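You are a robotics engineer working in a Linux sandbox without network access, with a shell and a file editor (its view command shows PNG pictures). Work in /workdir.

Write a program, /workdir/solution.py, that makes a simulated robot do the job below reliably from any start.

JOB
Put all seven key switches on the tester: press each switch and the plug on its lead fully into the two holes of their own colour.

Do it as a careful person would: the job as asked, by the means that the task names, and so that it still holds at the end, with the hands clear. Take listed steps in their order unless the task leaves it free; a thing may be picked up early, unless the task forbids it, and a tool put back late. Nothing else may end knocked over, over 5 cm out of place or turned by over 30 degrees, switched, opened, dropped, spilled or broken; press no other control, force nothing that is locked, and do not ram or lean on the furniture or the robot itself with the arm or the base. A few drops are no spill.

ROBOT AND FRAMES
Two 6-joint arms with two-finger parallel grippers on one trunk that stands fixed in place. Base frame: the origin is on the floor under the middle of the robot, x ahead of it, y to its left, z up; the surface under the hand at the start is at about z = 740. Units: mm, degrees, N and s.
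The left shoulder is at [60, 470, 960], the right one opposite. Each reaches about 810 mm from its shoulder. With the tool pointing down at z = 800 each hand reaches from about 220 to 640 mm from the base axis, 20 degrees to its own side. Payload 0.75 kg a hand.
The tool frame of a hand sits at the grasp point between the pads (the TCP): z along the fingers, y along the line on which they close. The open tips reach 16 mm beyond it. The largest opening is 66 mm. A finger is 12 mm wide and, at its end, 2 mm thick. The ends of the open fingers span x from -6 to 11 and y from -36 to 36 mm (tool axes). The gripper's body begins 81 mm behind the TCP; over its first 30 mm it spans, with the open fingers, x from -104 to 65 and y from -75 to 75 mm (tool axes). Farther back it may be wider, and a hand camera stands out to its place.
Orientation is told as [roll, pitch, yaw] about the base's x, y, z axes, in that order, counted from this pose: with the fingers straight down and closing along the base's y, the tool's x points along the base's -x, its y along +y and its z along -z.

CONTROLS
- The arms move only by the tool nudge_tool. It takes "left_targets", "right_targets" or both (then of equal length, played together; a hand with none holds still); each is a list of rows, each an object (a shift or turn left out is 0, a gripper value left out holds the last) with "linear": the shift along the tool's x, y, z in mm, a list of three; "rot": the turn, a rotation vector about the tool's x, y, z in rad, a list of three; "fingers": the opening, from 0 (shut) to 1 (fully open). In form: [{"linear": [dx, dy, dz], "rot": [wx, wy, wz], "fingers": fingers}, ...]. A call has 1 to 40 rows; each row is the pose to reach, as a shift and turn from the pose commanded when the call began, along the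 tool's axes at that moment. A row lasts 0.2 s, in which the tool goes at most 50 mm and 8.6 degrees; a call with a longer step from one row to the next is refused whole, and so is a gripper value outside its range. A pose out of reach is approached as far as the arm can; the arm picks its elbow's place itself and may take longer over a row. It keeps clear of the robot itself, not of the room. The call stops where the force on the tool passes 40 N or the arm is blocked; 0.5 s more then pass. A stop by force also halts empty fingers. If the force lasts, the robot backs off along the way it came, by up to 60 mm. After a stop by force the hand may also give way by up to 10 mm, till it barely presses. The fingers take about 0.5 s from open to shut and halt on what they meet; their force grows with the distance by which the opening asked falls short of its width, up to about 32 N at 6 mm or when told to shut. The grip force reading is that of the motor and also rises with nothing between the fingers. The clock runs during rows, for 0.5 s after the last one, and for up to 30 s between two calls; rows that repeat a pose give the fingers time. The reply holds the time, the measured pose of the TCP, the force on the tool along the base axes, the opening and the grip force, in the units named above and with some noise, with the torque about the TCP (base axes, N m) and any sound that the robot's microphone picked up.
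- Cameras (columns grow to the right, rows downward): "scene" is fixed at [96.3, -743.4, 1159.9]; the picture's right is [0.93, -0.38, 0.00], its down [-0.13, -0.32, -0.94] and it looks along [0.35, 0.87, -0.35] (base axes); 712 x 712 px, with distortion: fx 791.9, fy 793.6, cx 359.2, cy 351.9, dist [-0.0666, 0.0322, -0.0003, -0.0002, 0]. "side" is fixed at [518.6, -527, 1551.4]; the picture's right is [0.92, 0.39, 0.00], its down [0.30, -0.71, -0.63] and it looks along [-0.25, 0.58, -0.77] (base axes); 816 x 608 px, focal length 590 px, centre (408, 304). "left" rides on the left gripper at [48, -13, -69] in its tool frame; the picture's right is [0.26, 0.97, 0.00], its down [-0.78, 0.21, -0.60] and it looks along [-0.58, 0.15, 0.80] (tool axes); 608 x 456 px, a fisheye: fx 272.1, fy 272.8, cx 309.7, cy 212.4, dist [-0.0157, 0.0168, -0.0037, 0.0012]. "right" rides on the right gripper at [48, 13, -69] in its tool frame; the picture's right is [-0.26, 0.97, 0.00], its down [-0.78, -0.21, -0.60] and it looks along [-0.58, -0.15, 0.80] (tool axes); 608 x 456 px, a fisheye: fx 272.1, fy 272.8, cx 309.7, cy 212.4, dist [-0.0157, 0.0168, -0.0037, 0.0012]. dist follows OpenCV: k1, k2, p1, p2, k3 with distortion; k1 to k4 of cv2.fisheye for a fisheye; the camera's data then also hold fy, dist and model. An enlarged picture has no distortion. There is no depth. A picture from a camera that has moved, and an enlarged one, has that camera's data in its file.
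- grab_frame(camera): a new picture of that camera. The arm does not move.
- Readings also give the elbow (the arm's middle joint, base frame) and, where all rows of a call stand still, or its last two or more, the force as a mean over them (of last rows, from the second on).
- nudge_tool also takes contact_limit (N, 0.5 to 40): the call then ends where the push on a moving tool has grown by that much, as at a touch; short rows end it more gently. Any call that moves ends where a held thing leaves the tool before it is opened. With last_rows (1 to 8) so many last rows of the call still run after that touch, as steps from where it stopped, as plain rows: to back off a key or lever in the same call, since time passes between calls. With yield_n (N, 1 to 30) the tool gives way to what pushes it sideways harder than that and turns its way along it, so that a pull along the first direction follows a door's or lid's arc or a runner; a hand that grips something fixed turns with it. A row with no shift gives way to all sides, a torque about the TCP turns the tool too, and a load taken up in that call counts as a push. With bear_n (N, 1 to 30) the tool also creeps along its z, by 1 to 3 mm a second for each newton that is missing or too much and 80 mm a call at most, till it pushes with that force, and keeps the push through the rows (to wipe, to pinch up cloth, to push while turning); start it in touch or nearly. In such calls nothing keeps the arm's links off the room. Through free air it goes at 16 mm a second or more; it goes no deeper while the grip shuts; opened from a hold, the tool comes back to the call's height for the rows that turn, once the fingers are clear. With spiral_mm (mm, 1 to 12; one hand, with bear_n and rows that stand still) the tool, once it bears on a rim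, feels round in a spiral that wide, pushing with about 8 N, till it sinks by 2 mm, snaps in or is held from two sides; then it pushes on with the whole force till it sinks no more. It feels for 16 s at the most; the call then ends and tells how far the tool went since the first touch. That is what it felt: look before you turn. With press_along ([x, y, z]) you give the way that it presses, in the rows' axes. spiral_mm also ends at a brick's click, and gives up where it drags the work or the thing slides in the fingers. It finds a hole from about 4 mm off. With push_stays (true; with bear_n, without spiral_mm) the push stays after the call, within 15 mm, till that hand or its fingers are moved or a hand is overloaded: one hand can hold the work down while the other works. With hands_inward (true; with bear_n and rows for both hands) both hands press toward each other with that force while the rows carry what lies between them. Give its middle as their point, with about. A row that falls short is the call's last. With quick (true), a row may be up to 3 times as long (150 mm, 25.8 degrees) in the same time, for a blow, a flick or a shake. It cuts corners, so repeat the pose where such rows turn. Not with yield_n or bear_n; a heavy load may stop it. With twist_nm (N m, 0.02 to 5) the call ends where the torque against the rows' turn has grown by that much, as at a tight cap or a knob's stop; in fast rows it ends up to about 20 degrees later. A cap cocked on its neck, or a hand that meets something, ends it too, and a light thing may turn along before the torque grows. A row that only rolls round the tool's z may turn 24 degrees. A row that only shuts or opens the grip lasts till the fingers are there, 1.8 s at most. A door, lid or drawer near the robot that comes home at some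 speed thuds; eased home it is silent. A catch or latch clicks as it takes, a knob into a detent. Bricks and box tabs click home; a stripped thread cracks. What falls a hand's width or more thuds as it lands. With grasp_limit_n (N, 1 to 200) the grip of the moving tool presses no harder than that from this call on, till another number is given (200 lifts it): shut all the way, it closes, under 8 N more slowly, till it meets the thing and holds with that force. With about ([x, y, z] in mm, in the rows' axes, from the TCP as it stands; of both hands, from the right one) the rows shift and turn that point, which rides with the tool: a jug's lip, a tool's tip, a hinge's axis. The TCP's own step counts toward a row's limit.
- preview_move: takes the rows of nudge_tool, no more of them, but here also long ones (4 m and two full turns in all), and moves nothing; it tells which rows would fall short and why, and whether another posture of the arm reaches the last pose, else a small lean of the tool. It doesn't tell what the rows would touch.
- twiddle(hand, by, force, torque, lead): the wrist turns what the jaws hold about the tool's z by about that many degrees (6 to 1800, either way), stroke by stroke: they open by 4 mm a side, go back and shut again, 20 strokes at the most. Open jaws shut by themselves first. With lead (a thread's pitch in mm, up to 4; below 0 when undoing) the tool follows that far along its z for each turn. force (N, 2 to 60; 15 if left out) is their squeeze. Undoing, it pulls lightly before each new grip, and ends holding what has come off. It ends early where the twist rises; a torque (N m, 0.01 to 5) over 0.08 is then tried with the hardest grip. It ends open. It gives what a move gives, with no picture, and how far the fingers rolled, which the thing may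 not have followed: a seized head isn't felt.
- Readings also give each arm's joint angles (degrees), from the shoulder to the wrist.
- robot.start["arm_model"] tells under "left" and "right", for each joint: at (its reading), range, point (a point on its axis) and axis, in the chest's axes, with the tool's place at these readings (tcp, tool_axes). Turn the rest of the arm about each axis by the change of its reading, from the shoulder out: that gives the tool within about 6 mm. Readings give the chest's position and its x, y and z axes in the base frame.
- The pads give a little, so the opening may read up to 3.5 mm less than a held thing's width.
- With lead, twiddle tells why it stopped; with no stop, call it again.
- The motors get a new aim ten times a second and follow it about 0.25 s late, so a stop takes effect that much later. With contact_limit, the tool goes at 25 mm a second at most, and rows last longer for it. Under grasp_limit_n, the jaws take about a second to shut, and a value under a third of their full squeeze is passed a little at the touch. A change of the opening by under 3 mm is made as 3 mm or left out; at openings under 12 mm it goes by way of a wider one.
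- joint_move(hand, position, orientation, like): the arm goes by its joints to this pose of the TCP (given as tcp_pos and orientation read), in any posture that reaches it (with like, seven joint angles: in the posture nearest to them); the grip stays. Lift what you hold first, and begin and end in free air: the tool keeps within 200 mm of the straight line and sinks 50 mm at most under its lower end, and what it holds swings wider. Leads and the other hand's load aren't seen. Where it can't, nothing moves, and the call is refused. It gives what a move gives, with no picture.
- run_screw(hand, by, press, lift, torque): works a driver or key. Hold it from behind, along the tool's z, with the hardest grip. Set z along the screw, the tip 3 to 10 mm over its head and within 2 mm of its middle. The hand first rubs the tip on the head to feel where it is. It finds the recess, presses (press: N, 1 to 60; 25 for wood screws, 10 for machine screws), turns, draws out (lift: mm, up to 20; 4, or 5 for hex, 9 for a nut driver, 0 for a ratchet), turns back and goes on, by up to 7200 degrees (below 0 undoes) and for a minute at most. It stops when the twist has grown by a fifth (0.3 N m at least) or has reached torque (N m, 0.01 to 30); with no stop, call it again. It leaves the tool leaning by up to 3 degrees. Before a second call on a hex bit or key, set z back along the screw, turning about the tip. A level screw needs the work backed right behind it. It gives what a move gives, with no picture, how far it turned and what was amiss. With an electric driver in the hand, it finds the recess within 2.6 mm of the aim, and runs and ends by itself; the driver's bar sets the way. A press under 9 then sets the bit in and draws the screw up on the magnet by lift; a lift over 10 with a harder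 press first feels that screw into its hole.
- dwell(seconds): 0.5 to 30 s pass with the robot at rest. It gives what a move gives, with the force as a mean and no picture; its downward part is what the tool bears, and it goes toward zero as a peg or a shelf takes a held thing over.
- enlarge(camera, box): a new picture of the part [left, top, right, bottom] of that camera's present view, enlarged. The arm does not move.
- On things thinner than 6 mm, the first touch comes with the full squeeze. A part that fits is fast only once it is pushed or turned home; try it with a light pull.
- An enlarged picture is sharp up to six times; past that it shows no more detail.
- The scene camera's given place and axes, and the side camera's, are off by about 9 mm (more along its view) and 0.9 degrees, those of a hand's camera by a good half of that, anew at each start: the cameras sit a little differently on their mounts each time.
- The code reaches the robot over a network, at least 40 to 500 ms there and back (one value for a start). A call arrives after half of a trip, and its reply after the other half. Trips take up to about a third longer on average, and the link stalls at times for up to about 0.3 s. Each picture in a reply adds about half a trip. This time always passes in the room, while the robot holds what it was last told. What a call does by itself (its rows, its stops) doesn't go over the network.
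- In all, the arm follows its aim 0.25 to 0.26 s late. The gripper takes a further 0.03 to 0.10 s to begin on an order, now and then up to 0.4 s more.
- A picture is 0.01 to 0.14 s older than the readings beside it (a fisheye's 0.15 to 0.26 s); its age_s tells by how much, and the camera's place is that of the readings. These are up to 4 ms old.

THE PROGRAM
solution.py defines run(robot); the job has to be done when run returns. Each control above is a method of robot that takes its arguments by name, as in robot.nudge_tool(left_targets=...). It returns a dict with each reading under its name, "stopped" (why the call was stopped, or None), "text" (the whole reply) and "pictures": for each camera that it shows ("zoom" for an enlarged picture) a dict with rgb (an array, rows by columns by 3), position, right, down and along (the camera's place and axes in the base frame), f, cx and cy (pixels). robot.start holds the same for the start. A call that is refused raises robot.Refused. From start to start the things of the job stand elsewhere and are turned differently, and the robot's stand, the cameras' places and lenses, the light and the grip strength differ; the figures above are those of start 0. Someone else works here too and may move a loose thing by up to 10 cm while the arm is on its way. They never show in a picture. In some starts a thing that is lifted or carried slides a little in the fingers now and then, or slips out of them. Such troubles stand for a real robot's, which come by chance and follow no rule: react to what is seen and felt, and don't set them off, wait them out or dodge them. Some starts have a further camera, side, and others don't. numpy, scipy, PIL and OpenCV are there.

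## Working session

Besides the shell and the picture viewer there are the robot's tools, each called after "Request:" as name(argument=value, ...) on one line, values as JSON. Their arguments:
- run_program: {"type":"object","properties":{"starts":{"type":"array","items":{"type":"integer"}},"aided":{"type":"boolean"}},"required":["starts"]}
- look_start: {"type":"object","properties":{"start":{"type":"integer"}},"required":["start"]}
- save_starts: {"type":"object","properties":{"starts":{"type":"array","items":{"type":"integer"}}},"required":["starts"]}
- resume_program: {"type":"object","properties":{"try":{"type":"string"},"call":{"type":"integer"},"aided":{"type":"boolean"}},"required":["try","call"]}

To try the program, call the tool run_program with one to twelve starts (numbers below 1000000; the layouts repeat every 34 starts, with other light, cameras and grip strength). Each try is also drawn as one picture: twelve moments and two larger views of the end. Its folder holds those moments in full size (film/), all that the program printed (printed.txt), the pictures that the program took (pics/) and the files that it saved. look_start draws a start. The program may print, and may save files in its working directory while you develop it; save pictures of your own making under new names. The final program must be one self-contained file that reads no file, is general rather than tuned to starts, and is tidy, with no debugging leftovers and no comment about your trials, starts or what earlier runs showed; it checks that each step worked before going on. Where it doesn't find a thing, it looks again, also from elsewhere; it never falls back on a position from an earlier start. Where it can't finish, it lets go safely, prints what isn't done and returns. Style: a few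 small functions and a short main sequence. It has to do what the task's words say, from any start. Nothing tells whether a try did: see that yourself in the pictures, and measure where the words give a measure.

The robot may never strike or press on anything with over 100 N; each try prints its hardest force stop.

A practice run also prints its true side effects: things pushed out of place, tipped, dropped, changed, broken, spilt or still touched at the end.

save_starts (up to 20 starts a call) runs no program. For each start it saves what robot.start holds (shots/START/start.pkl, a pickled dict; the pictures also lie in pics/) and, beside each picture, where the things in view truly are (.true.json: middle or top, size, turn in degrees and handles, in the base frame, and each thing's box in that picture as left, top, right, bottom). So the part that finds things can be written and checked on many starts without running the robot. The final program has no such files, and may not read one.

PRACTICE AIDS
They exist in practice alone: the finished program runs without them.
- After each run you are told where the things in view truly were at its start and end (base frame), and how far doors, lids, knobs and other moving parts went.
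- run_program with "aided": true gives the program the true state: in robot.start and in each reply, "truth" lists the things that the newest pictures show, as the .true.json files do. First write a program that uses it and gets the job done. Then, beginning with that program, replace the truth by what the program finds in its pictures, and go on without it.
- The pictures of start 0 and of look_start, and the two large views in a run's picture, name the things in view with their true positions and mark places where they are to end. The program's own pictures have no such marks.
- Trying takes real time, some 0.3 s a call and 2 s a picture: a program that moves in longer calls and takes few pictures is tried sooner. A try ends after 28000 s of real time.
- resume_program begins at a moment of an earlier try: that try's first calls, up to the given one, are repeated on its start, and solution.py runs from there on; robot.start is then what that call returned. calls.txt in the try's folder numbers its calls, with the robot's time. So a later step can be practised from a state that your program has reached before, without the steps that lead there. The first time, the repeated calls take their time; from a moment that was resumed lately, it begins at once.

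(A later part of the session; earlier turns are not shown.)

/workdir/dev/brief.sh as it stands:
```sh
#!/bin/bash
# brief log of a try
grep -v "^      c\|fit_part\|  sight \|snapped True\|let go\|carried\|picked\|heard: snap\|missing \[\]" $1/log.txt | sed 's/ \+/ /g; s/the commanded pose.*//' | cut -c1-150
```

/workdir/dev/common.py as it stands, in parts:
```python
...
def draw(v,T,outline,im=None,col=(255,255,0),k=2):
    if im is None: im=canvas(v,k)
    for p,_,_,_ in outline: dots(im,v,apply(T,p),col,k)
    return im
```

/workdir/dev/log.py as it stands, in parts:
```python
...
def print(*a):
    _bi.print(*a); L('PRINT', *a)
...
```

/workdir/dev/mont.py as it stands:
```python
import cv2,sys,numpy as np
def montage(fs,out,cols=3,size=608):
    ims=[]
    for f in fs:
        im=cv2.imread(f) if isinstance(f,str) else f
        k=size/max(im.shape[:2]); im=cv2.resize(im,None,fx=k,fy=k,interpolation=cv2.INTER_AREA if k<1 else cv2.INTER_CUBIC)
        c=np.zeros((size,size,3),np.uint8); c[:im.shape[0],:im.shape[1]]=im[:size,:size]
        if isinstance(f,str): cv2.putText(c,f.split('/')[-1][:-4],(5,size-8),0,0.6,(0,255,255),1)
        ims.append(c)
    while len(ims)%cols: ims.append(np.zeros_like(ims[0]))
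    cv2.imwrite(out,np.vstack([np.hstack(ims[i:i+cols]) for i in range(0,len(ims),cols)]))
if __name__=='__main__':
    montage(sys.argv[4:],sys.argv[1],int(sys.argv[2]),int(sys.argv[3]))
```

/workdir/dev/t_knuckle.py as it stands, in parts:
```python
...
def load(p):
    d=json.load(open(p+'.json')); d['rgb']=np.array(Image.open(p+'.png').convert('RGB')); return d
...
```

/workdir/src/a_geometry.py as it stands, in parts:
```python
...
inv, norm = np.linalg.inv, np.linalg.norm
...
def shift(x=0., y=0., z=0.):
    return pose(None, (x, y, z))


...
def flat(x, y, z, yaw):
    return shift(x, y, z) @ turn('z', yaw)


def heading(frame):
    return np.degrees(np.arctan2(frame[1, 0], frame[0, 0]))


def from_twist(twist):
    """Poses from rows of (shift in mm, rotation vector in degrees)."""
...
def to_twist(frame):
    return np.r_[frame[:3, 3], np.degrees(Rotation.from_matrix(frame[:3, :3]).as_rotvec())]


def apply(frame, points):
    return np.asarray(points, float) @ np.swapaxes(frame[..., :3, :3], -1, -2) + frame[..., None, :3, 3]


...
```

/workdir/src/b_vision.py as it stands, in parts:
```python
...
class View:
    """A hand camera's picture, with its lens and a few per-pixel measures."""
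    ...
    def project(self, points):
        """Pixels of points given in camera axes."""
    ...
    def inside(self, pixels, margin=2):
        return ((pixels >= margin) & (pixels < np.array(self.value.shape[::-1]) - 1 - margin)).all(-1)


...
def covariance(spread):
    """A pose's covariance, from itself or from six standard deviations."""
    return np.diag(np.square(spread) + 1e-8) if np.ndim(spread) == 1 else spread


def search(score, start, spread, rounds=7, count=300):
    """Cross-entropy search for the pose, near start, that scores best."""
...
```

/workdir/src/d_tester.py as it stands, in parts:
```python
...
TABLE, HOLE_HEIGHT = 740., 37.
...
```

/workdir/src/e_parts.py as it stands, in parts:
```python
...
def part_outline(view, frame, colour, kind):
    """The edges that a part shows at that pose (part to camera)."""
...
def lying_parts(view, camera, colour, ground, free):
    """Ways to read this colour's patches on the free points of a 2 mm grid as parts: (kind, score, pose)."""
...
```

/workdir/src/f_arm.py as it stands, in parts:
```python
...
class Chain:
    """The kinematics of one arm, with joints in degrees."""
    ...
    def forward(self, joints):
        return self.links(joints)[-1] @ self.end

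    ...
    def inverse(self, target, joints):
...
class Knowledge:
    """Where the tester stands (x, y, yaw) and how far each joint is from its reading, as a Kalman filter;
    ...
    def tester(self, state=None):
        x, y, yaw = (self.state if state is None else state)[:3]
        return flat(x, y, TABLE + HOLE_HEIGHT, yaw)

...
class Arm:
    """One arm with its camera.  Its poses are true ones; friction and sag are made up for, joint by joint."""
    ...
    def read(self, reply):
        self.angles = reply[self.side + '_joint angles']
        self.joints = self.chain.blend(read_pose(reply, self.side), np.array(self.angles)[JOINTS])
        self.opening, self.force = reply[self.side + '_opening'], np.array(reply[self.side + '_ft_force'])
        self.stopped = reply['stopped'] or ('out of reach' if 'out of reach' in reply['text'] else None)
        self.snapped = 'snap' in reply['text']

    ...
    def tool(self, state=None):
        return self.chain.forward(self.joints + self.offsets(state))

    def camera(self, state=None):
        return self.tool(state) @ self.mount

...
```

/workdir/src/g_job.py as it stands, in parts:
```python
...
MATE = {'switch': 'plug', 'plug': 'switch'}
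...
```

View /workdir/tmp/m.png

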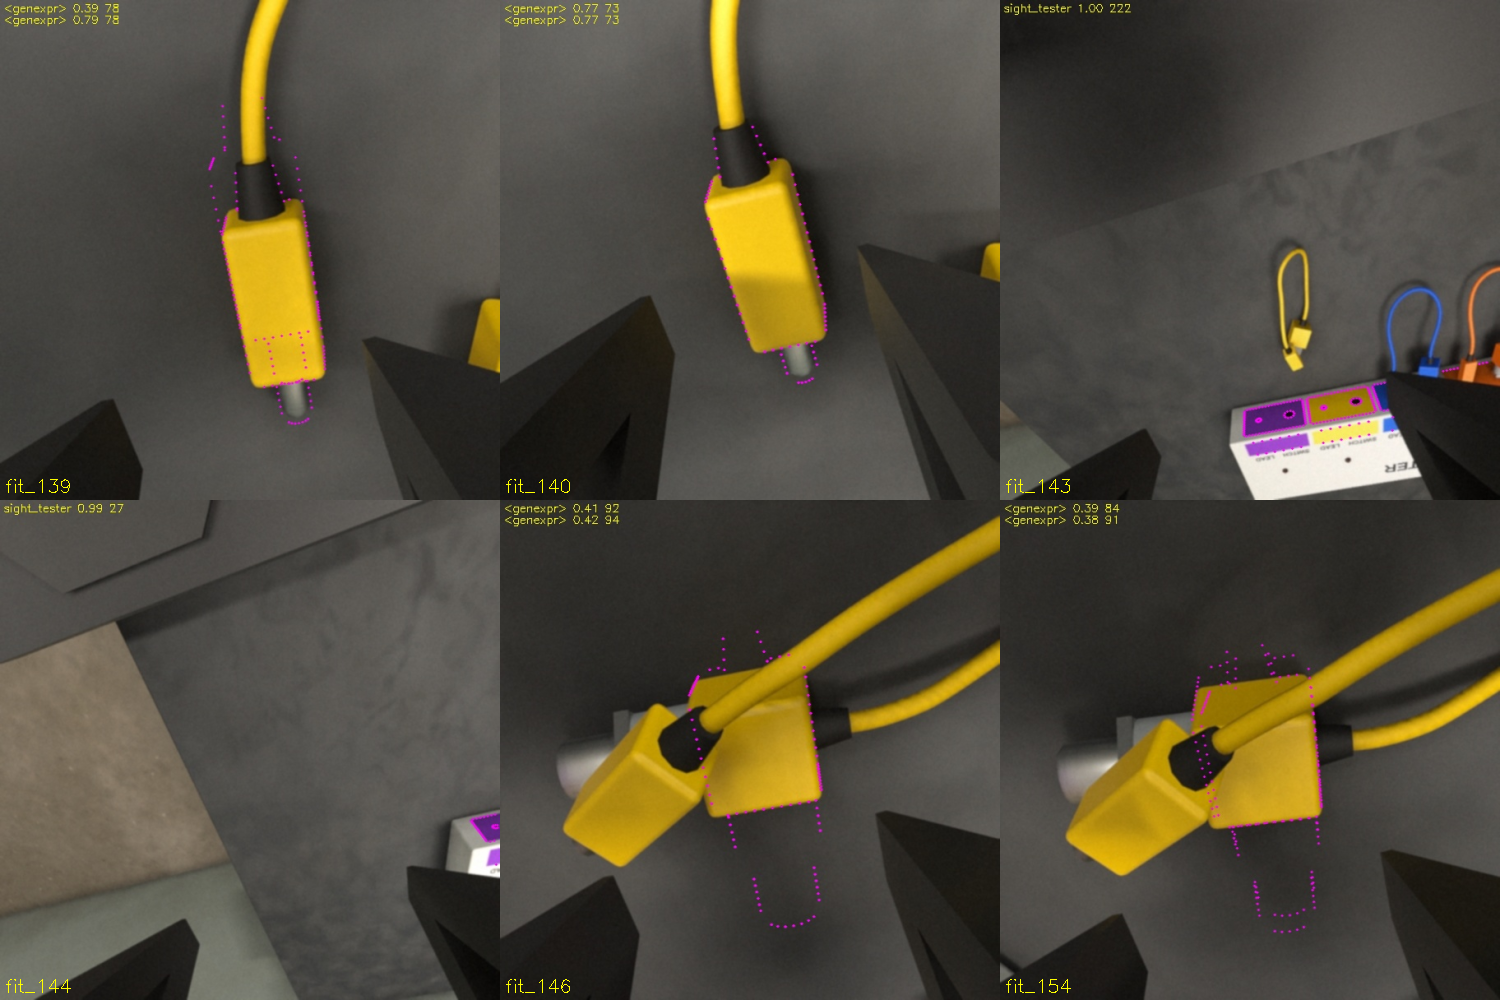

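```bash
cd /workdir; cat dev/common.py; cat > dev/t_batch.py <<'EOF'
import sys, pickle, glob
exec(''.join(open(f).read() for f in sorted(glob.glob('/workdir/src/*.py'))))
from scipy.optimize import least_squares
np.set_printoptions(precision=2, suppress=True, linewidth=200)
def chain_of(d):
    c = Chain.__new__(Chain); c.__dict__.update(d); return c
def grav(c, q):
    links = c.links(q); axes = (links[:, :3, :3] @ c.axes[..., None])[..., 0]
    pts = apply(links, c.points[:, None])[:, 0]; tool = links[-1] @ c.end
    # point masses: upper arm mid, forearm mid, wrist+hand
    ms = [((pts[1] + pts[2]) / 2, 1.0, 1), ((pts[2] + pts[4]) / 2, 1.0, 2), (tool[:3, 3] - 110 * tool[:3, 2], 1.0, 5)]
    out = np.zeros((3, 6))
    for i, (p, m, last) in enumerate(ms):
        for j in range(last + 1):
            out[i, j] = axes[j] @ np.cross(p - pts[j], [0, 0, -9.81 * m]) / 1000
    return out
for run in sys.argv[1:]:
    S = pickle.load(open(run + '/sights.pkl', 'rb'))
    S = [s for s in S if s['count'] * s['agree'] > 60][:150]
    ch = {s['side']: chain_of(s['chain']) for s in S}
    for s in S: s['g'] = grav(ch[s['side']], s['joints']); s['W'] = inv(np.linalg.cholesky(s['cover'] + covariance((.15, .15, .15, .02, .02, .02))))
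    t0 = ch[S[0]['side']].forward(S[0]['joints']) @ S[0]['mount'] @ S[0]['pose']
    def model(x, s, use):
        o = 3 + (0 if s['side'] == 'left' else 30); p = x[o:o + 30]
        dq = p[:6].copy()
        if 'g' in use: dq += p[12:18] * s['g'][2] + np.r_[0, p[18], p[19], 0, 0, 0] * s['g'][1] 
        m = s['mount'] @ from_twist(p[6:12]) if 'm' in use else s['mount']
        b = from_twist(p[20:26]) if 'b' in use else np.eye(4)
        c = ch[s['side']]; sh = shift(*c.points[1])
        return inv(sh @ b @ inv(sh) @ c.forward(s['joints'] + dq) @ m) @ flat(x[0], x[1], 777, x[2])
    sig = np.r_[100, 100, 20, np.tile(np.r_[[2.5] * 6, 1, 1, 1, .5, .5, .5, [.5] * 8, 3, 3, 3, .5, .5, .5, 1, 1, 1, 1], 2)]
    for use in ('', 'm', 'g', 'mg', 'mgb'):
        x0 = np.r_[t0[0, 3], t0[1, 3], heading(t0), np.zeros(60)]
        def res(x): return np.concatenate([s['W'] @ to_twist(inv(s['pose']) @ model(x, s, use)) for s in S] + [(x - x0) / sig])
        r = least_squares(res, x0, loss='soft_l1', f_scale=3, max_nfev=8)
        e = np.array([to_twist(inv(s['mount']) @ s['mount'] @ (s['mount'] @ model(r.x, s, use)) @ inv(s['mount'] @ s['pose'])) for s in S])
        print(run[-10:], '%-4s' % use, len(S), 'cost %.0f' % r.cost, 'rms', np.sqrt((e ** 2).mean(0)), 'tester', r.x[:3])
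        if use in ('', 'mg'):
            for o in (3, 33): print('      ', r.x[o:o + 6], r.x[o + 6:o + 12] if use else '', r.x[o + 12:o + 20] if use else '')
EOF
time python3 dev/t_batch.py runs/027_start6 runs/027_start8
```

```text
import sys,pickle,time,glob,json,os; sys.path.insert(0,'dev')
for _f in sorted(glob.glob('src/*.py')): exec(compile(open(_f).read(),_f,'exec'))
import mont
np.set_printoptions(precision=2,suppress=True,linewidth=200)
def rd(rep,side): return pose(Rotation.from_euler('xyz',rep[side+'_orientation'],degrees=True).as_matrix()@np.diag([-1,1,-1]),rep[side+'_tcp_pos'])
def canvas(v,k=2): return cv2.resize(v.rgb[:,:,::-1].astype(np.uint8),None,fx=k,fy=k)
def dots(im,v,pts,col=(255,255,0),k=2,r=20):
    for u in v.project(pts):
        if v.inside(u): cv2.circle(im,tuple(np.round((u*k+(k-1)/2)*16).astype(int).tolist()),r,col,-1,cv2.LINE_AA,4)
    return im
def draw(v,T,outline,im=None,col=(255,255,0),k=2):
    if im is None: im=canvas(v,k)
    for p,_,_,_ in outline: dots(im,v,apply(T,p),col,k)
    return im
027_start6      108 cost 25119 rms [11.77  4.75 10.9   0.96  1.11  1.95] tester [476.14  23.04  -0.36]
       [-0.04  0.03 -0.42  0.74 -0.54  0.11]  
       [ 0.08 -0.42 -0.98 -0.29 -0.82 -0.23]  
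027_start6 m    108 cost 24596 rms [11.83  4.49 10.42  0.96  1.24  1.84] tester [476.15  23.04  -0.31]
027_start6 g    108 cost 29838 rms [13.23  4.41  9.26  0.93  0.86  2.21] tester [476.27  23.07  -0.11]
027_start6 mg   108 cost 28998 rms [13.22  4.49  9.34  0.86  0.86  2.16] tester [476.27  23.07  -0.1 ]
       [ 0.06  0.   -0.08  0.26 -0.11  0.01] [-0.01 -0.01  0.    0.11 -0.09 -0.07] [-0.    0.07 -0.24  0.04 -0.02 -0.    0.08 -0.11]
       [ 0.11  0.02 -0.12 -0.04 -0.16 -0.09] [ 0.02 -0.01  0.01 -0.    0.15 -0.02] [ 0.    0.06 -0.34 -0.01 -0.01  0.    0.03 -0.16]
027_start6 mgb  108 cost 29648 rms [13.58  4.59  9.31  0.83  0.84  2.12] tester [476.26  23.07  -0.09]
027_start8      91 cost 12543 rms [7.41 3.15 3.33 0.7  1.22 0.24] tester [513.85   2.2    1.73]
       [-0.4   0.06  0.32 -0.94 -0.04  0.29]  
       [ 0.66  0.33 -0.09  0.43  0.26 -0.91]  
027_start8 m    91 cost 13013 rms [6.78 3.33 3.09 0.95 1.07 0.4 ] tester [513.87   2.26   1.79]
027_start8 g    91 cost 16616 rms [6.91 2.33 4.35 0.91 1.38 0.2 ] tester [513.86   2.22   1.82]
027_start8 mg   91 cost 15795 rms [6.4  2.66 3.96 1.1  1.11 0.38] tester [513.87   2.27   1.85]
       [-0.28 -0.12  0.09 -0.78 -0.15  0.2 ] [ 0.07  0.04 -0.05 -0.44  0.21 -0.18] [-0.   -0.08  0.15 -0.04  0.02  0.    0.12  0.04]
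       [ 0.54  0.13 -0.06  0.39  0.32 -0.66] [ 0.12 -0.03  0.05  0.45  0.71 -0.4 ] [ 0.    0.08 -0.1  -0.06  0.05  0.   -0.14  0.  ]
027_start8 mgb  91 cost 16972 rms [7.02 2.45 3.12 1.01 0.99 0.44] tester [513.86   2.28   1.87]
real	0m29.597s
user	0m32.062s
sys	0m0.052s
```

```bash
cd /workdir; python3 - <<'EOF'
t=open('dev/t_batch.py').read()
t=t.replace("        r = least_squares(res, x0, loss='soft_l1', f_scale=3, max_nfev=8)\n","""        class r: x = x0.copy()
        act = [0, 1, 2] + [o + i for o in (3, 33) for i in list(range(6)) + (list(range(6, 12)) if 'm' in use else []) + (list(range(12, 20)) if 'g' in use else []) + (list(range(20, 26)) if 'b' in use else [])]
        for it in range(7):
            r0 = res(r.x)
            if it < 2: J = np.array([(res(r.x + 1e-4 * np.eye(len(x0))[i]) - r0) / 1e-4 for i in act]).T
            w = np.ones(len(r0))
            if it > 1: w[:6 * len(S)] = 1 / np.sqrt(1 + (r0[:6 * len(S)] / 3) ** 2)
            r.x[act] -= np.linalg.solve((J.T * w) @ J, (J.T * w) @ r0)
        r.cost = np.abs(res(r.x)).mean() * 100
""").replace("np.sqrt((e ** 2).mean(0))","np.median(np.abs(e), 0), np.percentile(np.abs(e), 90, axis=0)")
open('dev/t_batch.py','w').write(t)
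EOF
time python3 dev/t_batch.py runs/027_start6 runs/027_start8 runs/027_start9 runs/027_start5
```

```text
027_start6      108 cost 104 rms [0.62 0.36 0.42 0.05 0.15 0.06] [1.13 0.86 0.91 0.14 0.31 0.16] tester [462.04  12.23  -1.77]
       [-0.56 -0.13  0.37  2.24 -1.59 -2.26]  
       [ 0.03 -0.12  0.57 -0.56 -0.97 -1.32]  
027_start6 m    108 cost 77 rms [0.38 0.37 0.21 0.06 0.07 0.05] [1.08 0.91 0.63 0.12 0.18 0.14] tester [462.04  11.97  -1.94]
027_start6 g    108 cost 88 rms [0.54 0.37 0.29 0.05 0.14 0.06] [1.06 1.   0.99 0.13 0.26 0.16] tester [461.86  12.57  -1.79]
027_start6 mg   108 cost 70 rms [0.33 0.31 0.15 0.05 0.05 0.05] [0.93 0.82 0.54 0.13 0.15 0.13] tester [462.17  11.11  -1.94]
       [-0.44 -0.23  0.14  2.24 -1.58 -2.24] [ 0.18  1.62  0.03 -0.04 -0.15 -0.08] [ 0.    0.2  -0.12  0.01  0.    0.   -0.19  0.38]
       [-0.11 -0.62  1.2  -0.67 -0.98 -1.2 ] [-0.    0.33 -0.83  0.36 -0.02 -0.06] [ 0.    0.28 -0.42 -0.21  0.22  0.   -0.24  0.41]
027_start6 mgb  108 cost 67 rms [0.28 0.21 0.24 0.03 0.05 0.03] [0.72 0.71 0.64 0.1  0.15 0.1 ] tester [461.83  11.54  -1.88]
027_start8      91 cost 91 rms [0.71 0.3  0.39 0.04 0.26 0.06] [1.85 0.64 1.28 0.1  0.43 0.14] tester [515.29 -15.45   0.23]
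       [ 1.21  0.35 -0.16 -1.78 -0.84  0.57]  
       [-0.68 -0.11  0.41  0.52  1.47 -0.66]  
027_start8 m    91 cost 69 rms [0.45 0.28 0.39 0.05 0.13 0.04] [0.88 0.65 0.74 0.13 0.2  0.12] tester [514.67 -16.5    0.13]
027_start8 g    91 cost 82 rms [0.64 0.23 0.28 0.04 0.25 0.06] [1.87 0.66 1.25 0.11 0.42 0.15] tester [515.44 -15.62   0.24]
027_start8 mg   91 cost 58 rms [0.33 0.37 0.26 0.07 0.08 0.04] [0.75 0.82 0.6  0.16 0.15 0.1 ] tester [514.94 -16.95   0.19]
       [ 1.31 -0.11  0.25 -1.89 -0.83  0.73] [-0.47  0.63  0.1   0.22 -0.08  0.04] [ 0.    0.38 -0.33  0.01  0.31  0.   -0.39  0.31]
       [-0.77 -0.38  1.02  0.45  1.41 -0.64] [-0.41  1.49 -1.09  0.37 -0.1  -0.02] [ 0.    0.19 -0.31 -0.29 -0.15  0.   -0.17  0.23]
027_start8 mgb  91 cost 50 rms [0.28 0.27 0.2  0.05 0.07 0.02] [0.71 0.62 0.6  0.11 0.12 0.08] tester [514.78 -16.52   0.24]
027_start9      92 cost 158 rms [1.4  0.71 0.41 0.2  0.37 0.1 ] [3.14 1.66 1.54 0.36 0.65 0.22] tester [535.75 -22.6    2.65]
       [ 2.38  0.32 -0.27 -4.78 -1.82 -2.51]  
       [-2.19 -0.65  0.74  4.94  1.26  0.11]  
027_start9 m    92 cost 93 rms [0.66 0.28 0.36 0.08 0.16 0.05] [1.79 1.07 1.25 0.21 0.33 0.12] tester [537.78 -21.68   2.57]
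027_start9 g    92 cost 144 rms [1.4  0.87 0.43 0.21 0.36 0.1 ] [2.4  1.62 1.7  0.35 0.51 0.16] tester [536.36 -23.27   2.43]
027_start9 mg   92 cost 85 rms [0.43 0.25 0.32 0.07 0.06 0.05] [1.1  0.99 1.04 0.2  0.27 0.13] tester [536.84 -21.84   2.5 ]
       [ 2.35  0.91 -1.03 -5.24 -1.75 -2.56] [ 0.71  0.21  1.14  0.61  0.   -0.04] [ 0.   -0.42  0.38  0.27 -0.01 -0.    0.44 -0.42]
       [-2.05 -0.53  1.94  4.75  1.66  0.37] [-0.35  1.94  0.96  0.43  0.21  0.22] [ 0.    0.3  -0.37 -0.13  0.31 -0.   -0.39 -0.47]
027_start9 mgb  92 cost 70 rms [0.25 0.31 0.23 0.06 0.06 0.04] [0.89 1.2  0.69 0.19 0.16 0.16] tester [536.62 -20.33   2.6 ]
027_start5      150 cost 235 rms [4.29 2.27 0.98 0.36 0.74 0.19] [4.94 3.27 1.88 0.53 0.91 0.43] tester [434.14  64.03  -1.98]
       [ 1.83  0.12 -0.03 -2.75 -3.15  1.66]  
       [-2.22 -0.3  -0.22  4.27  1.72  1.31]  
027_start5 m    150 cost 106 rms [1.8  0.96 0.5  0.14 0.28 0.11] [2.7  1.82 1.02 0.26 0.45 0.18] tester [429.17  61.96  -1.84]
027_start5 g    150 cost 136 rms [1.72 0.85 0.55 0.14 0.36 0.08] [3.84 1.9  1.48 0.33 0.74 0.33] tester [427.96  58.05  -2.33]
027_start5 mg   150 cost 66 rms [0.85 0.44 0.33 0.09 0.14 0.05] [2.46 1.01 0.8  0.19 0.4  0.12] tester [427.18  62.52  -1.95]
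       [ 2.28 -0.24  0.29 -3.02 -2.91  1.76] [-0.31 -1.71  1.36  0.92  0.21  0.15] [ 0.   -0.48  0.62  0.5   0.34 -0.    0.58 -1.34]
       [-2.   -0.65  2.17  4.09  2.5   1.23] [-0.34 -0.09 -0.58  0.64  0.51  0.54] [ 0.   -0.43  0.11  0.65 -0.48 -0.    0.6  -1.53]
027_start5 mgb  150 cost 51 rms [0.31 0.36 0.2  0.05 0.07 0.05] [2.14 1.03 0.67 0.16 0.31 0.19] tester [428.46  64.8   -1.74]
real	0m25.264s
user	0m27.728s
sys	0m0.040s
```

```bash
cd /workdir; cat > dev/t_land2.py <<'EOF'
import sys, re
exec(open('dev/common.py').read())
rows=[]
for run in sys.argv[1:]:
    moves=[l for l in open(run+'/log.txt') if 'MOVE' in l or 'PRINT' in l]
    for a,b in zip(moves,moves[1:]):
        if 'PRINT' in a or 'PRINT' in b: continue
        m=re.search(r'MOVE (\w+) (\w+) (\w+) p(-?\d+) .*\) (to|HOME) \((.*?) (.*?) .*\| (.*?)\) roll (-?\d+)',a); c=int(re.match(r'\[c(\d+)',b).group(1))
        side,colour,kind,p,how,x,y,yaw,roll=m.groups()
        P=pickle.load(open('%s/plan_%03d.pkl'%(run,c),'rb'))['parts']
        if (colour,MATE[kind]) not in P: continue
        goal=flat(float(x),float(y),0,float(yaw)); own=P.get((colour,kind),goal)
        r=inv(own)@P[colour,MATE[kind]]; e=inv(goal)@own
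        rows.append((how,kind,side,int(p),int(roll),r[0,3],r[1,3],heading(r),e[0,3],e[1,3],heading(e),run[-10:],x,y))
for r in sorted(rows): print('%-4s %-6s %-5s p%3d r%3d  mate %4.0f %4.0f %4.0f   own err %3.0f %3.0f %3.0f %s at %s %s'%r)
EOF
python3 dev/t_land2.py runs/027_*
```

```text
HOME switch left  p  5 r -5  mate   -8  -62   -7   own err   0   0   0 027_start8 at 490 173
HOME switch left  p  5 r -5  mate   -6  -58   -3   own err   0   0   0 027_start9 at 501 167
HOME switch left  p  5 r -5  mate   -3  -50   -7   own err   0   0   0 027_start5 at 406 84
HOME switch left  p  5 r  0  mate  -13  -66  -10   own err   0   0  -0 027_start6 at 443 201
HOME switch left  p 10 r  5  mate  -16  -64  -17   own err   0   0  -0 027_start5 at 413 338
HOME switch left  p 15 r -5  mate    2  -41   16   own err  -0   0  -0 027_start6 at 438 32
HOME switch left  p 20 r-20  mate   -3  -59   -6   own err  -0  -0   0 027_start9 at 509 -3
HOME switch left  p 20 r-15  mate  -10  -65  -15   own err   0   0   0 027_start8 at 490 4
HOME switch left  p 20 r 10  mate  -18  -49   -6   own err   0   0   0 027_start5 at 410 253
HOME switch left  p 25 r  5  mate  -13  -65  -22   own err  -0   0   0 027_start5 at 408 169
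HOME switch left  p 35 r 15  mate  -20  -65  -22   own err  -0   0  -0 027_start6 at 446 285
HOME switch left  p 40 r 10  mate  -22  -61  -17   own err   0   0   0 027_start9 at 499 250
HOME switch left  p 40 r 15  mate  -19  -70  -28   own err   0   0   0 027_start8 at 489 257
HOME switch right p  5 r  0  mate  -15  -65  -13   own err   0   0   0 027_start8 at 490 -248
HOME switch right p  5 r 20  mate  -22  -67  -27   own err  -0   0  -0 027_start6 at 435 -52
HOME switch right p  5 r 25  mate  -25  -67  -30   own err  -0   0   0 027_start5 at 404 0
HOME switch right p 10 r  0  mate  -15  -63  -14   own err   0   0  -0 027_start6 at 429 -220
HOME switch right p 10 r  0  mate  -14  -65  -13   own err   0   0   0 027_start9 at 518 -254
HOME switch right p 10 r  0  mate  -13  -65  -23   own err   0   0  -0 027_start6 at 432 -136
HOME switch right p 10 r 15  mate  -24  -64  -18   own err   0   0   0 027_start9 at 515 -171
HOME switch right p 15 r 20  mate  -22  -67  -27   own err   0   0   0 027_start8 at 490 -80
HOME switch right p 30 r 25  mate  -17  -60  -23   own err   0   0  -0 027_start6 at 440 117
HOME switch right p 35 r -5  mate   -7  -60   -2   own err   0   0   0 027_start8 at 490 -165
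HOME switch right p 35 r  5  mate  -16  -68  -19   own err  -0   0   0 027_start9 at 512 -87
HOME switch right p 35 r 25  mate  -19  -60  -19   own err   0   0   0 027_start8 at 490 89
HOME switch right p 40 r  0  mate  -44  -87  -12   own err  -0   0  -0 027_start5 at 398 -81
HOME switch right p 40 r 25  mate   -8  -57  -26   own err   0   0   0 027_start9 at 505 82
to   plug   left  p  5 r  0  mate  -28    5   27   own err  17  -4 -27 027_start5 at 481 426
to   plug   right p  0 r  0  mate  -24   22   48   own err  22   6  17 027_start5 at 341 -154
to   switch left  p-10 r  0  mate   -8  -43    4   own err   2   1  -2 027_start5 at 281 466
to   switch left  p-10 r  0  mate   -6  -54    1   own err   4   2  -5 027_start6 at 359 417
to   switch left  p -5 r  0  mate  -11  -35   15   own err  -1  -4  -2 027_start5 at 341 146
to   switch left  p  5 r  0  mate   -3  -51    0   own err  -0   2  -5 027_start9 at 529 552
to   switch left  p  5 r  0  mate   23   44  159   own err  -4   3 -156 027_start6 at 499 417
to   switch left  p 10 r  0  mate    3  -47   16   own err  -1   0  -7 027_start8 at 561 398
to   switch left  p 30 r  0  mate   -4  -46    5   own err   1   1  -3 027_start6 at 319 -63
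to   switch left  p 40 r  0  mate    0  -48    9   own err   1  -1  -3 027_start8 at 321 -102
to   switch left  p 40 r  0  mate    8  -34   16   own err  -1  -4  -3 027_start9 at 349 -148
to   switch right p  5 r  0  mate   -6  -51    4   own err  -0   4  -3 027_start9 at 349 -148
to   switch right p 10 r  0  mate   -1  -50    5   own err   1   1  -4 027_start6 at 299 -243
to   switch right p 15 r  0  mate  -20   41 -135   own err  -3   2 149 027_start5 at 441 -414
to   switch right p 20 r  0  mate   -7  -53   10   own err  -0   2  -8 027_start9 at 509 -388
to   switch right p 20 r  0  mate   -3  -49   -2   own err  -5   1  -3 027_start5 at 321 -14
to   switch right p 20 r  0  mate    4  -51   20   own err   1   0 -14 027_start6 at 499 -383
to   switch right p 40 r  0  mate   -7  -48    3   own err  -1   1  -1 027_start8 at 341 -302
```

```bash
cd /workdir; bash dev/brief.sh runs/027_start6 | grep MOVE | cut -c1-120; ls runs/027_start6/pics | head -5; ls runs/027_start6/pics | wc -l; cat dev/t_surv.py; cat dev/mont.py
```

```text
[c18 t36 f8] MOVE left orange switch p5 cost 0.11 (388 257 750 | -20) to (499 417 750 | 0) roll 0
[c42 t89 f14] MOVE left white switch p-10 cost 0.29 (312 351 750 | 18) to (359 417 750 | 0) roll 0
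[c66 t139 f20] MOVE left red switch p35 cost 0.44 (326 -74 750 | -19) HOME (446 285 777 | -2) roll 15
[c104 t215 f30] MOVE left red plug p10 cost 0.10 (424 221 747 | -24) HOME (455 245 777 | -2) roll 0
[c138 t272 f40] MOVE left purple switch p30 cost 1.94 (329 154 750 | 2) to (319 -63 750 | -20) roll 0
[c162 t327 f46] MOVE left white switch p5 cost 0.43 (362 420 750 | -5) HOME (443 201 777 | -2) roll 0
[c202 t405 f56] MOVE left white plug p15 cost 0.00 (427 136 747 | -12) HOME (453 160 777 | -2) roll 5
[c235 t460 f66] MOVE right yellow switch p20 cost 0.43 (321 55 750 | -8) to (499 -383 750 | 0) roll 0
[c259 t518 f72] MOVE right green switch p30 cost 0.97 (301 -184 750 | -26) HOME (440 117 777 | -2) roll 25
[c299 t601 f82] MOVE left green plug p20 cost 0.18 (421 58 747 | -25) HOME (450 77 777 | -2) roll 0
[c338 t670 f92] MOVE right purple switch p10 cost 0.50 (321 -63 750 | -21) to (299 -243 750 | -40) roll 0
[c362 t723 f98] MOVE left orange switch p15 cost 0.46 (501 419 750 | -9) HOME (438 32 777 | -2) roll -5
[c420 t836 f110] MOVE right orange plug p40 cost 0.37 (438 -9 746 | 14) HOME (448 -8 777 | -2) roll 15
[c453 t894 f120] MOVE right blue switch p5 cost 0.26 (360 -304 750 | 28) HOME (435 -52 777 | -2) roll 20
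[c493 t974 f130] MOVE right blue plug p20 cost 0.00 (410 -118 747 | -29) HOME (444 -92 777 | -2) roll 5
[c527 t1032 f140] MOVE right yellow switch p10 cost 0.00 (498 -385 750 | -14) HOME (432 -136 777 | -2) roll 0
[c563 t1104 f150] MOVE right yellow plug p15 cost 0.00 (417 -200 746 | -25) HOME (442 -176 777 | -2) roll 5
[c597 t1162 f160] MOVE right purple switch p10 cost 0.06 (299 -240 750 | -44) HOME (429 -220 777 | -2) roll 0
[c633 t1231 f170] MOVE right purple plug p10 cost 0.10 (412 -282 746 | -16) HOME (439 -260 777 | -2) roll 0
000_left.json
000_left.png
000_right.json
000_right.png
000_scene.json
364
exec(open('dev/common.py').read())
def truth(s):
    out={}
    for f in glob.glob(f'shots/{s}/pics/*.true.json'):
        for t in json.load(open(f))['things']:
            n=t['name'].split()
            if 'yaw' in t and n[-1] in('switch','plug'):
                out[n[0],n[-1]]=flat(*t['centre'],t['yaw']+90)@shift(-10 if n[-1]=='switch' else -1)
    return out
if __name__=='__main__':
  for d in sys.argv[1:]:
    s=int(d.split('start')[1].strip('/'))%34
    L=pickle.load(open(d+'/log.pkl','rb')); T=truth(s)
    print(d,L['state'][:3])
    for k,f in L['parts'].items():
        if k in T: print('  ',k,f[:2,3],'err',(f[:2,3]-T[k][:2,3]),'%.1f'%((heading(f)-heading(T[k])+180)%360-180))
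import cv2,sys,numpy as np
def montage(fs,out,cols=3,size=608):
    ims=[]
    for f in fs:
        im=cv2.imread(f) if isinstance(f,str) else f
        k=size/max(im.shape[:2]); im=cv2.resize(im,None,fx=k,fy=k,interpolation=cv2.INTER_AREA if k<1 else cv2.INTER_CUBIC)
        c=np.zeros((size,size,3),np.uint8); c[:im.shape[0],:im.shape[1]]=im[:size,:size]
        if isinstance(f,str): cv2.putText(c,f.split('/')[-1][:-4],(5,size-8),0,0.6,(0,255,255),1)
        ims.append(c)
    while len(ims)%cols: ims.append(np.zeros_like(ims[0]))
    cv2.imwrite(out,np.vstack([np.hstack(ims[i:i+cols]) for i in range(0,len(ims),cols)]))
if __name__=='__main__':
    montage(sys.argv[4:],sys.argv[1],int(sys.argv[2]),int(sys.argv[3]))
```

```bash
cd /workdir; ls runs/027_start6/pics | sed -n 8,16p; cat runs/027_start6/pics/011_zoom.json 2>/dev/null | head -c 900; sed -n 1,20p runs/027_start6/calls.txt | cut -c1-110; python3 -c "
import cv2,glob
for f in sorted(glob.glob('runs/027_start6/pics/*zoom.png'))[:8]: print(f, cv2.imread(f).shape)"
```

```text
000_side.png
008_zoom.json
008_zoom.png
012_zoom.json
012_zoom.png
016_zoom.json
016_zoom.png
018_zoom.json
018_zoom.png
1 1.1 s joint_move
2 4.2 s nudge_tool
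3 5.1 s joint_move
4 8.2 s nudge_tool
5 11.7 s nudge_tool
6 11.9 s enlarge
7 15.4 s nudge_tool
8 18.9 s nudge_tool
9 19.2 s enlarge
10 22.5 s nudge_tool
11 25.4 s nudge_tool
12 25.6 s enlarge
13 29.0 s nudge_tool
14 29.2 s enlarge
15 32.4 s nudge_tool
16 32.6 s enlarge
17 36.0 s nudge_tool
18 36.2 s enlarge
19 40.9 s nudge_tool
20 41.1 s enlarge
runs/027_start6/pics/008_zoom.png (608, 608, 3)
runs/027_start6/pics/012_zoom.png (608, 608, 3)
runs/027_start6/pics/016_zoom.png (608, 608, 3)
runs/027_start6/pics/018_zoom.png (608, 608, 3)
runs/027_start6/pics/021_zoom.png (608, 608, 3)
runs/027_start6/pics/023_zoom.png (608, 608, 3)
runs/027_start6/pics/026_zoom.png (608, 608, 3)
runs/027_start6/pics/028_zoom.png (608, 608, 3)
```

```bash
cd /workdir; cat runs/027_start6/pics/016_zoom.json | tr -d ' \n' | head -c 600; echo; cat > dev/replay.py <<'EOF'
exec(open('dev/common.py').read())
def picture(f):
    d = json.load(open(f[:-4] + '.json')); d['rgb'] = cv2.imread(f)[:, :, ::-1].copy(); return d
def zooms(run):
    calls = [int(l.split()[0]) for l in open(run + '/calls.txt') if 'enlarge' in l]
    return list(zip(calls, sorted(glob.glob(run + '/pics/*zoom.png'))))
def arms_of(run, known):
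    S = pickle.load(open(run + '/sights.pkl', 'rb')); arms = {}
    for s in S:
        if s['side'] in arms: continue
        a = arms[s['side']] = Arm.__new__(Arm); a.side, a.known, a.mount, a.nominal = s['side'], known, s['mount'], s['nominal']
        a.chain = Chain.__new__(Chain); a.chain.__dict__.update(s['chain']); a.joints = s['joints']
        a.held, a.kind, a.opening, a.sighted, a.shunned = None, None, 66., None, defaultdict(float)
    return arms, S
EOF
cat > dev/mk_surveys.py <<'EOF'
# collect the survey pictures of tries with the cameras' poses -> tmp/surveys.pkl
exec(open('dev/replay.py').read())
out = []
for run in sys.argv[1:]:
    Z = zooms(run); known = Knowledge(); arms, S = arms_of(run, known); byc = {s['call']: s for s in S}
    for f in sorted(glob.glob(run + '/plan_*.pkl'), key=lambda f: int(f.split('_')[-1][:-4]))[:22]:
        c = int(f.split('_')[-1][:-4]); P = pickle.load(open(f, 'rb')); known.state = P['state']
        views = []
        for (call, z), side in zip([z for z in Z if z[0] <= c][-4:], ('left', 'left', 'right', 'right')):
            a = arms[side]; v = View(picture(z)); a.joints = a.chain.inverse(v.given @ inv(a.nominal), a.joints)
            cam = known.tester() @ inv(byc[call]['pose']) if call in byc and byc[call]['count'] > 100 else a.camera()
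            views.append((z, cam, a.tool()))
        out.append(dict(run=run, call=c, views=views, parts=P['parts'], seated=P['seated'], state=P['state']))
pickle.dump(out, open('tmp/surveys.pkl', 'wb')); print(len(out))
EOF
python3 dev/mk_surveys.py runs/027_* ; cat > dev/t_s1.py <<'EOF'
exec(open('dev/replay.py').read())
D = pickle.load(open('tmp/surveys.pkl', 'rb')); ims = []
for run, call, key in (('start6', 42, ('orange', 'switch')), ('start5', 261, ('yellow', 'switch')), ('start5', 524, ('yellow', 'switch'))):
    d = next(d for d in D if run in d['run'] and d['call'] == call); fr = d['parts'][key]; print(fr[:2, 3], heading(fr))
    for z, cam, tool in d['views']:
        v = View(picture(z)); u = v.project(apply(inv(cam), [fr[:3, 3]]))[0]
        if v.inside(u, 5):
            im = draw(v, inv(cam) @ fr, part_outline(v, inv(cam) @ fr, *key), k=4); im = cv2.copyMakeBorder(im, 300, 300, 300, 300, 0)
            x, y = (u * 4 + 300).astype(int); ims.append(im[y - 250:y + 250, x - 250:x + 250]); print('  ', z, u)
mont.montage(ims, 'tmp/m.png', 3, 500)
EOF
python3 dev/t_s1.py
```

```text
{"position":[178.0,131.9,1123.3],"right":[-0.2681,0.9627,-0.038],"down":[0.6229,0.2032,0.7555],"along":[0.735,0.1788,-0.6541],"f":418.1,"cx":270.6,"cy":561.1,"age_s":0.231}
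76
[494.79 420.22] -155.5467935242799
   runs/027_start6/pics/047_zoom.png [447.13 551.9 ]
   runs/027_start6/pics/050_zoom.png [229.06 442.34]
[ 438.   -411.75] 148.74656137971618
   runs/027_start5/pics/1128_zoom.png [242.74 296.68]
   runs/027_start5/pics/1131_zoom.png [322.63 314.62]
[ 432.85 -409.62] -155.17652403463455
   runs/027_start5/pics/309_zoom.png [ 44.84 466.08]
```

View /workdir/tmp/m.png

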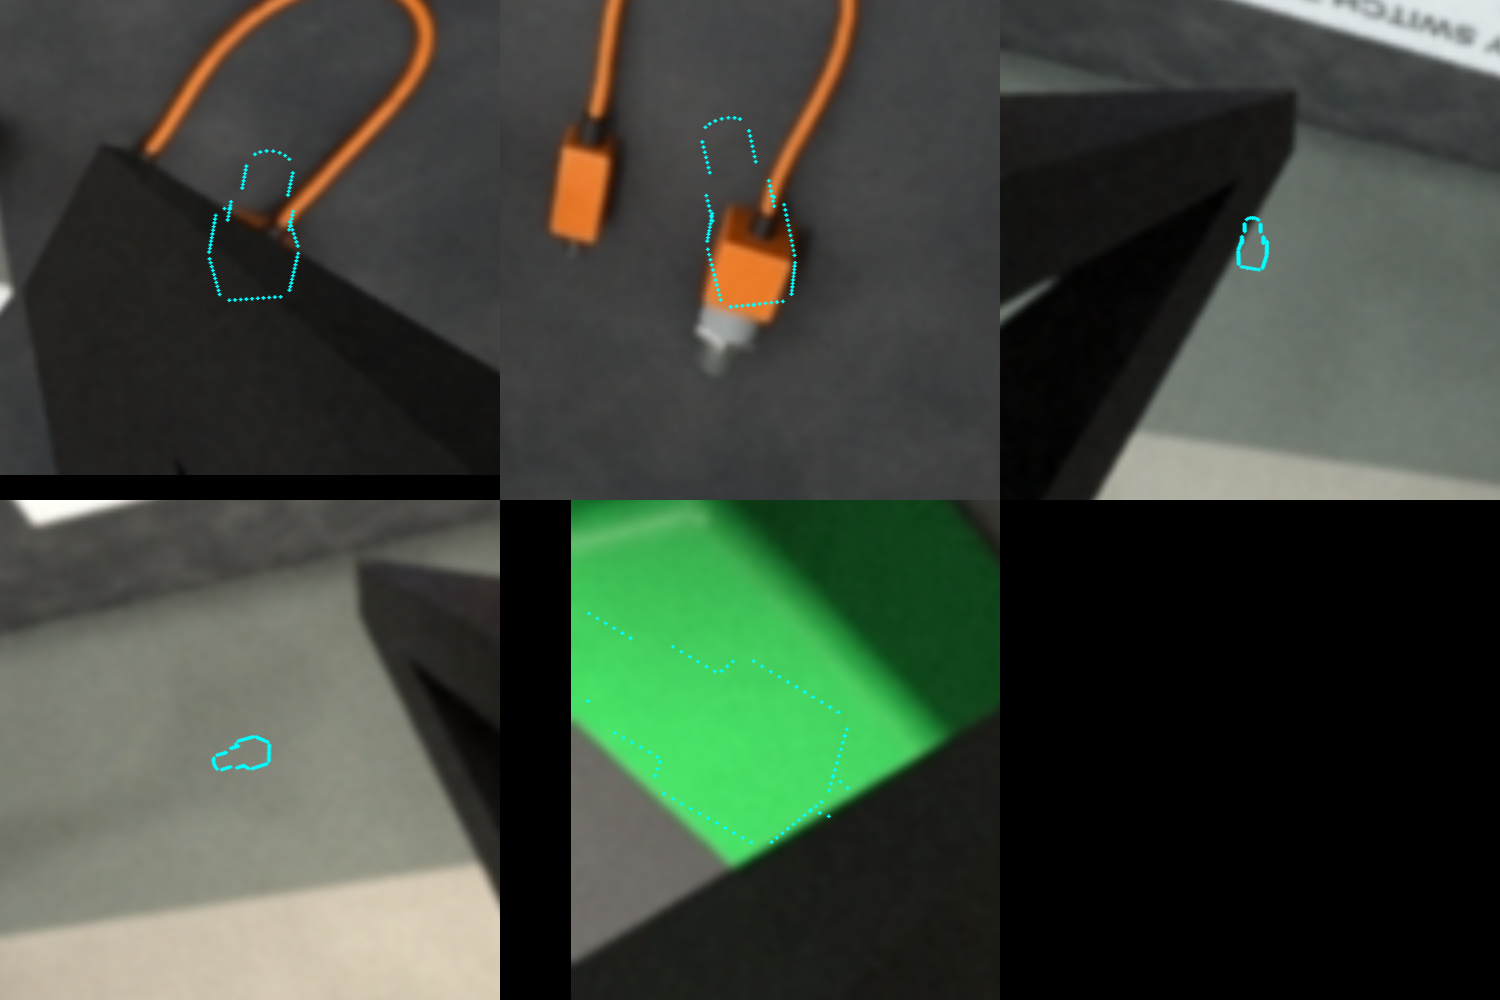

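```bash
cd /workdir; sed -i "s|sorted(glob.glob(run + '/pics/\*zoom.png'))|sorted(glob.glob(run + '/pics/*zoom.png'), key=lambda f: int(os.path.basename(f).split('_')[0]))|" dev/replay.py; python3 dev/mk_surveys.py runs/027_*; cat >> dev/t_s1.py <<'EOF'
for run, call, key in (('start6', 42, ('orange', 'switch')), ('start5', 261, ('yellow', 'switch')), ('start5', 524, ('yellow', 'switch'))):
    d = next(d for d in D if run in d['run'] and d['call'] == call); fr = d['parts'][key]
    for z, cam, tool in d['views']:
        v = View(picture(z)); u = v.project(apply(inv(cam), [fr[:3, 3]]))[0]
        if v.inside(u, 5):
            ground = np.dstack(np.meshgrid(np.arange(-80, 80, 2) + fr[0, 3], np.arange(-80, 80, 2) + fr[1, 3], TABLE + 9.))
            print(z, [(k, round(s, 2), np.round(f[:2, 3]).tolist(), round(heading(f))) for k, s, f in lying_parts(v, cam, key[0], ground, 1) if s > .7])
EOF
python3 dev/t_s1.py
```

```text
76
[494.79 420.22] -155.5467935242799
   runs/027_start6/pics/047_zoom.png [447.13 551.9 ]
   runs/027_start6/pics/050_zoom.png [229.06 442.34]
[ 438.   -411.75] 148.74656137971618
   runs/027_start5/pics/303_zoom.png [155.37 544.41]
   runs/027_start5/pics/305_zoom.png [381.86 442.96]
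[ 432.85 -409.62] -155.17652403463455
   runs/027_start5/pics/578_zoom.png [161.8  542.02]
   runs/027_start5/pics/580_zoom.png [388.16 442.57]
runs/027_start6/pics/047_zoom.png [('plug', np.float64(0.73), [471.0, 416.0], -24)]
runs/027_start6/pics/050_zoom.png [('switch', np.float64(1.12), [500.0, 420.0], -10), ('plug', np.float64(0.82), [500.0, 416.0], -7), ('switch', np.float64(0.91), [490.0, 370.0], -7), ('plug', np.float64(1.07), [492.0, 371.0], 3), ('switch', np.float64(1.01), [494.0, 421.0], -156), ('plug', np.float64(0.76), [490.0, 420.0], 156), ('switch', np.float64(0.83), [490.0, 371.0], -2), ('plug', np.float64(0.73), [470.0, 372.0], 170)]
runs/027_start5/pics/303_zoom.png [('switch', np.float64(0.85), [424.0, -451.0], 117), ('plug', np.float64(0.96), [428.0, -458.0], 7)]
runs/027_start5/pics/305_zoom.png [('switch', np.float64(0.96), [440.0, -410.0], 145), ('plug', np.float64(0.83), [451.0, -405.0], -1), ('switch', np.float64(0.95), [431.0, -455.0], 9), ('plug', np.float64(1.11), [433.0, -456.0], 14), ('switch', np.float64(0.97), [439.0, -411.0], 148), ('switch', np.float64(0.74), [435.0, -457.0], -3), ('plug', np.float64(0.71), [432.0, -457.0], -154)]
runs/027_start5/pics/578_zoom.png [('switch', np.float64(0.86), [420.0, -452.0], 4), ('plug', np.float64(1.13), [425.0, -457.0], 11), ('switch', np.float64(0.72), [421.0, -454.0], 158), ('switch', np.float64(0.86), [419.0, -449.0], 147)]
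runs/027_start5/pics/580_zoom.png [('switch', np.float64(0.93), [442.0, -402.0], 10), ('plug', np.float64(0.84), [446.0, -398.0], 0), ('switch', np.float64(1.02), [427.0, -447.0], 11), ('plug', np.float64(1.07), [430.0, -448.0], 15), ('switch', np.float64(0.96), [435.0, -402.0], -154), ('switch', np.float64(0.83), [425.0, -448.0], 2), ('plug', np.float64(0.73), [415.0, -452.0], -152)]
```

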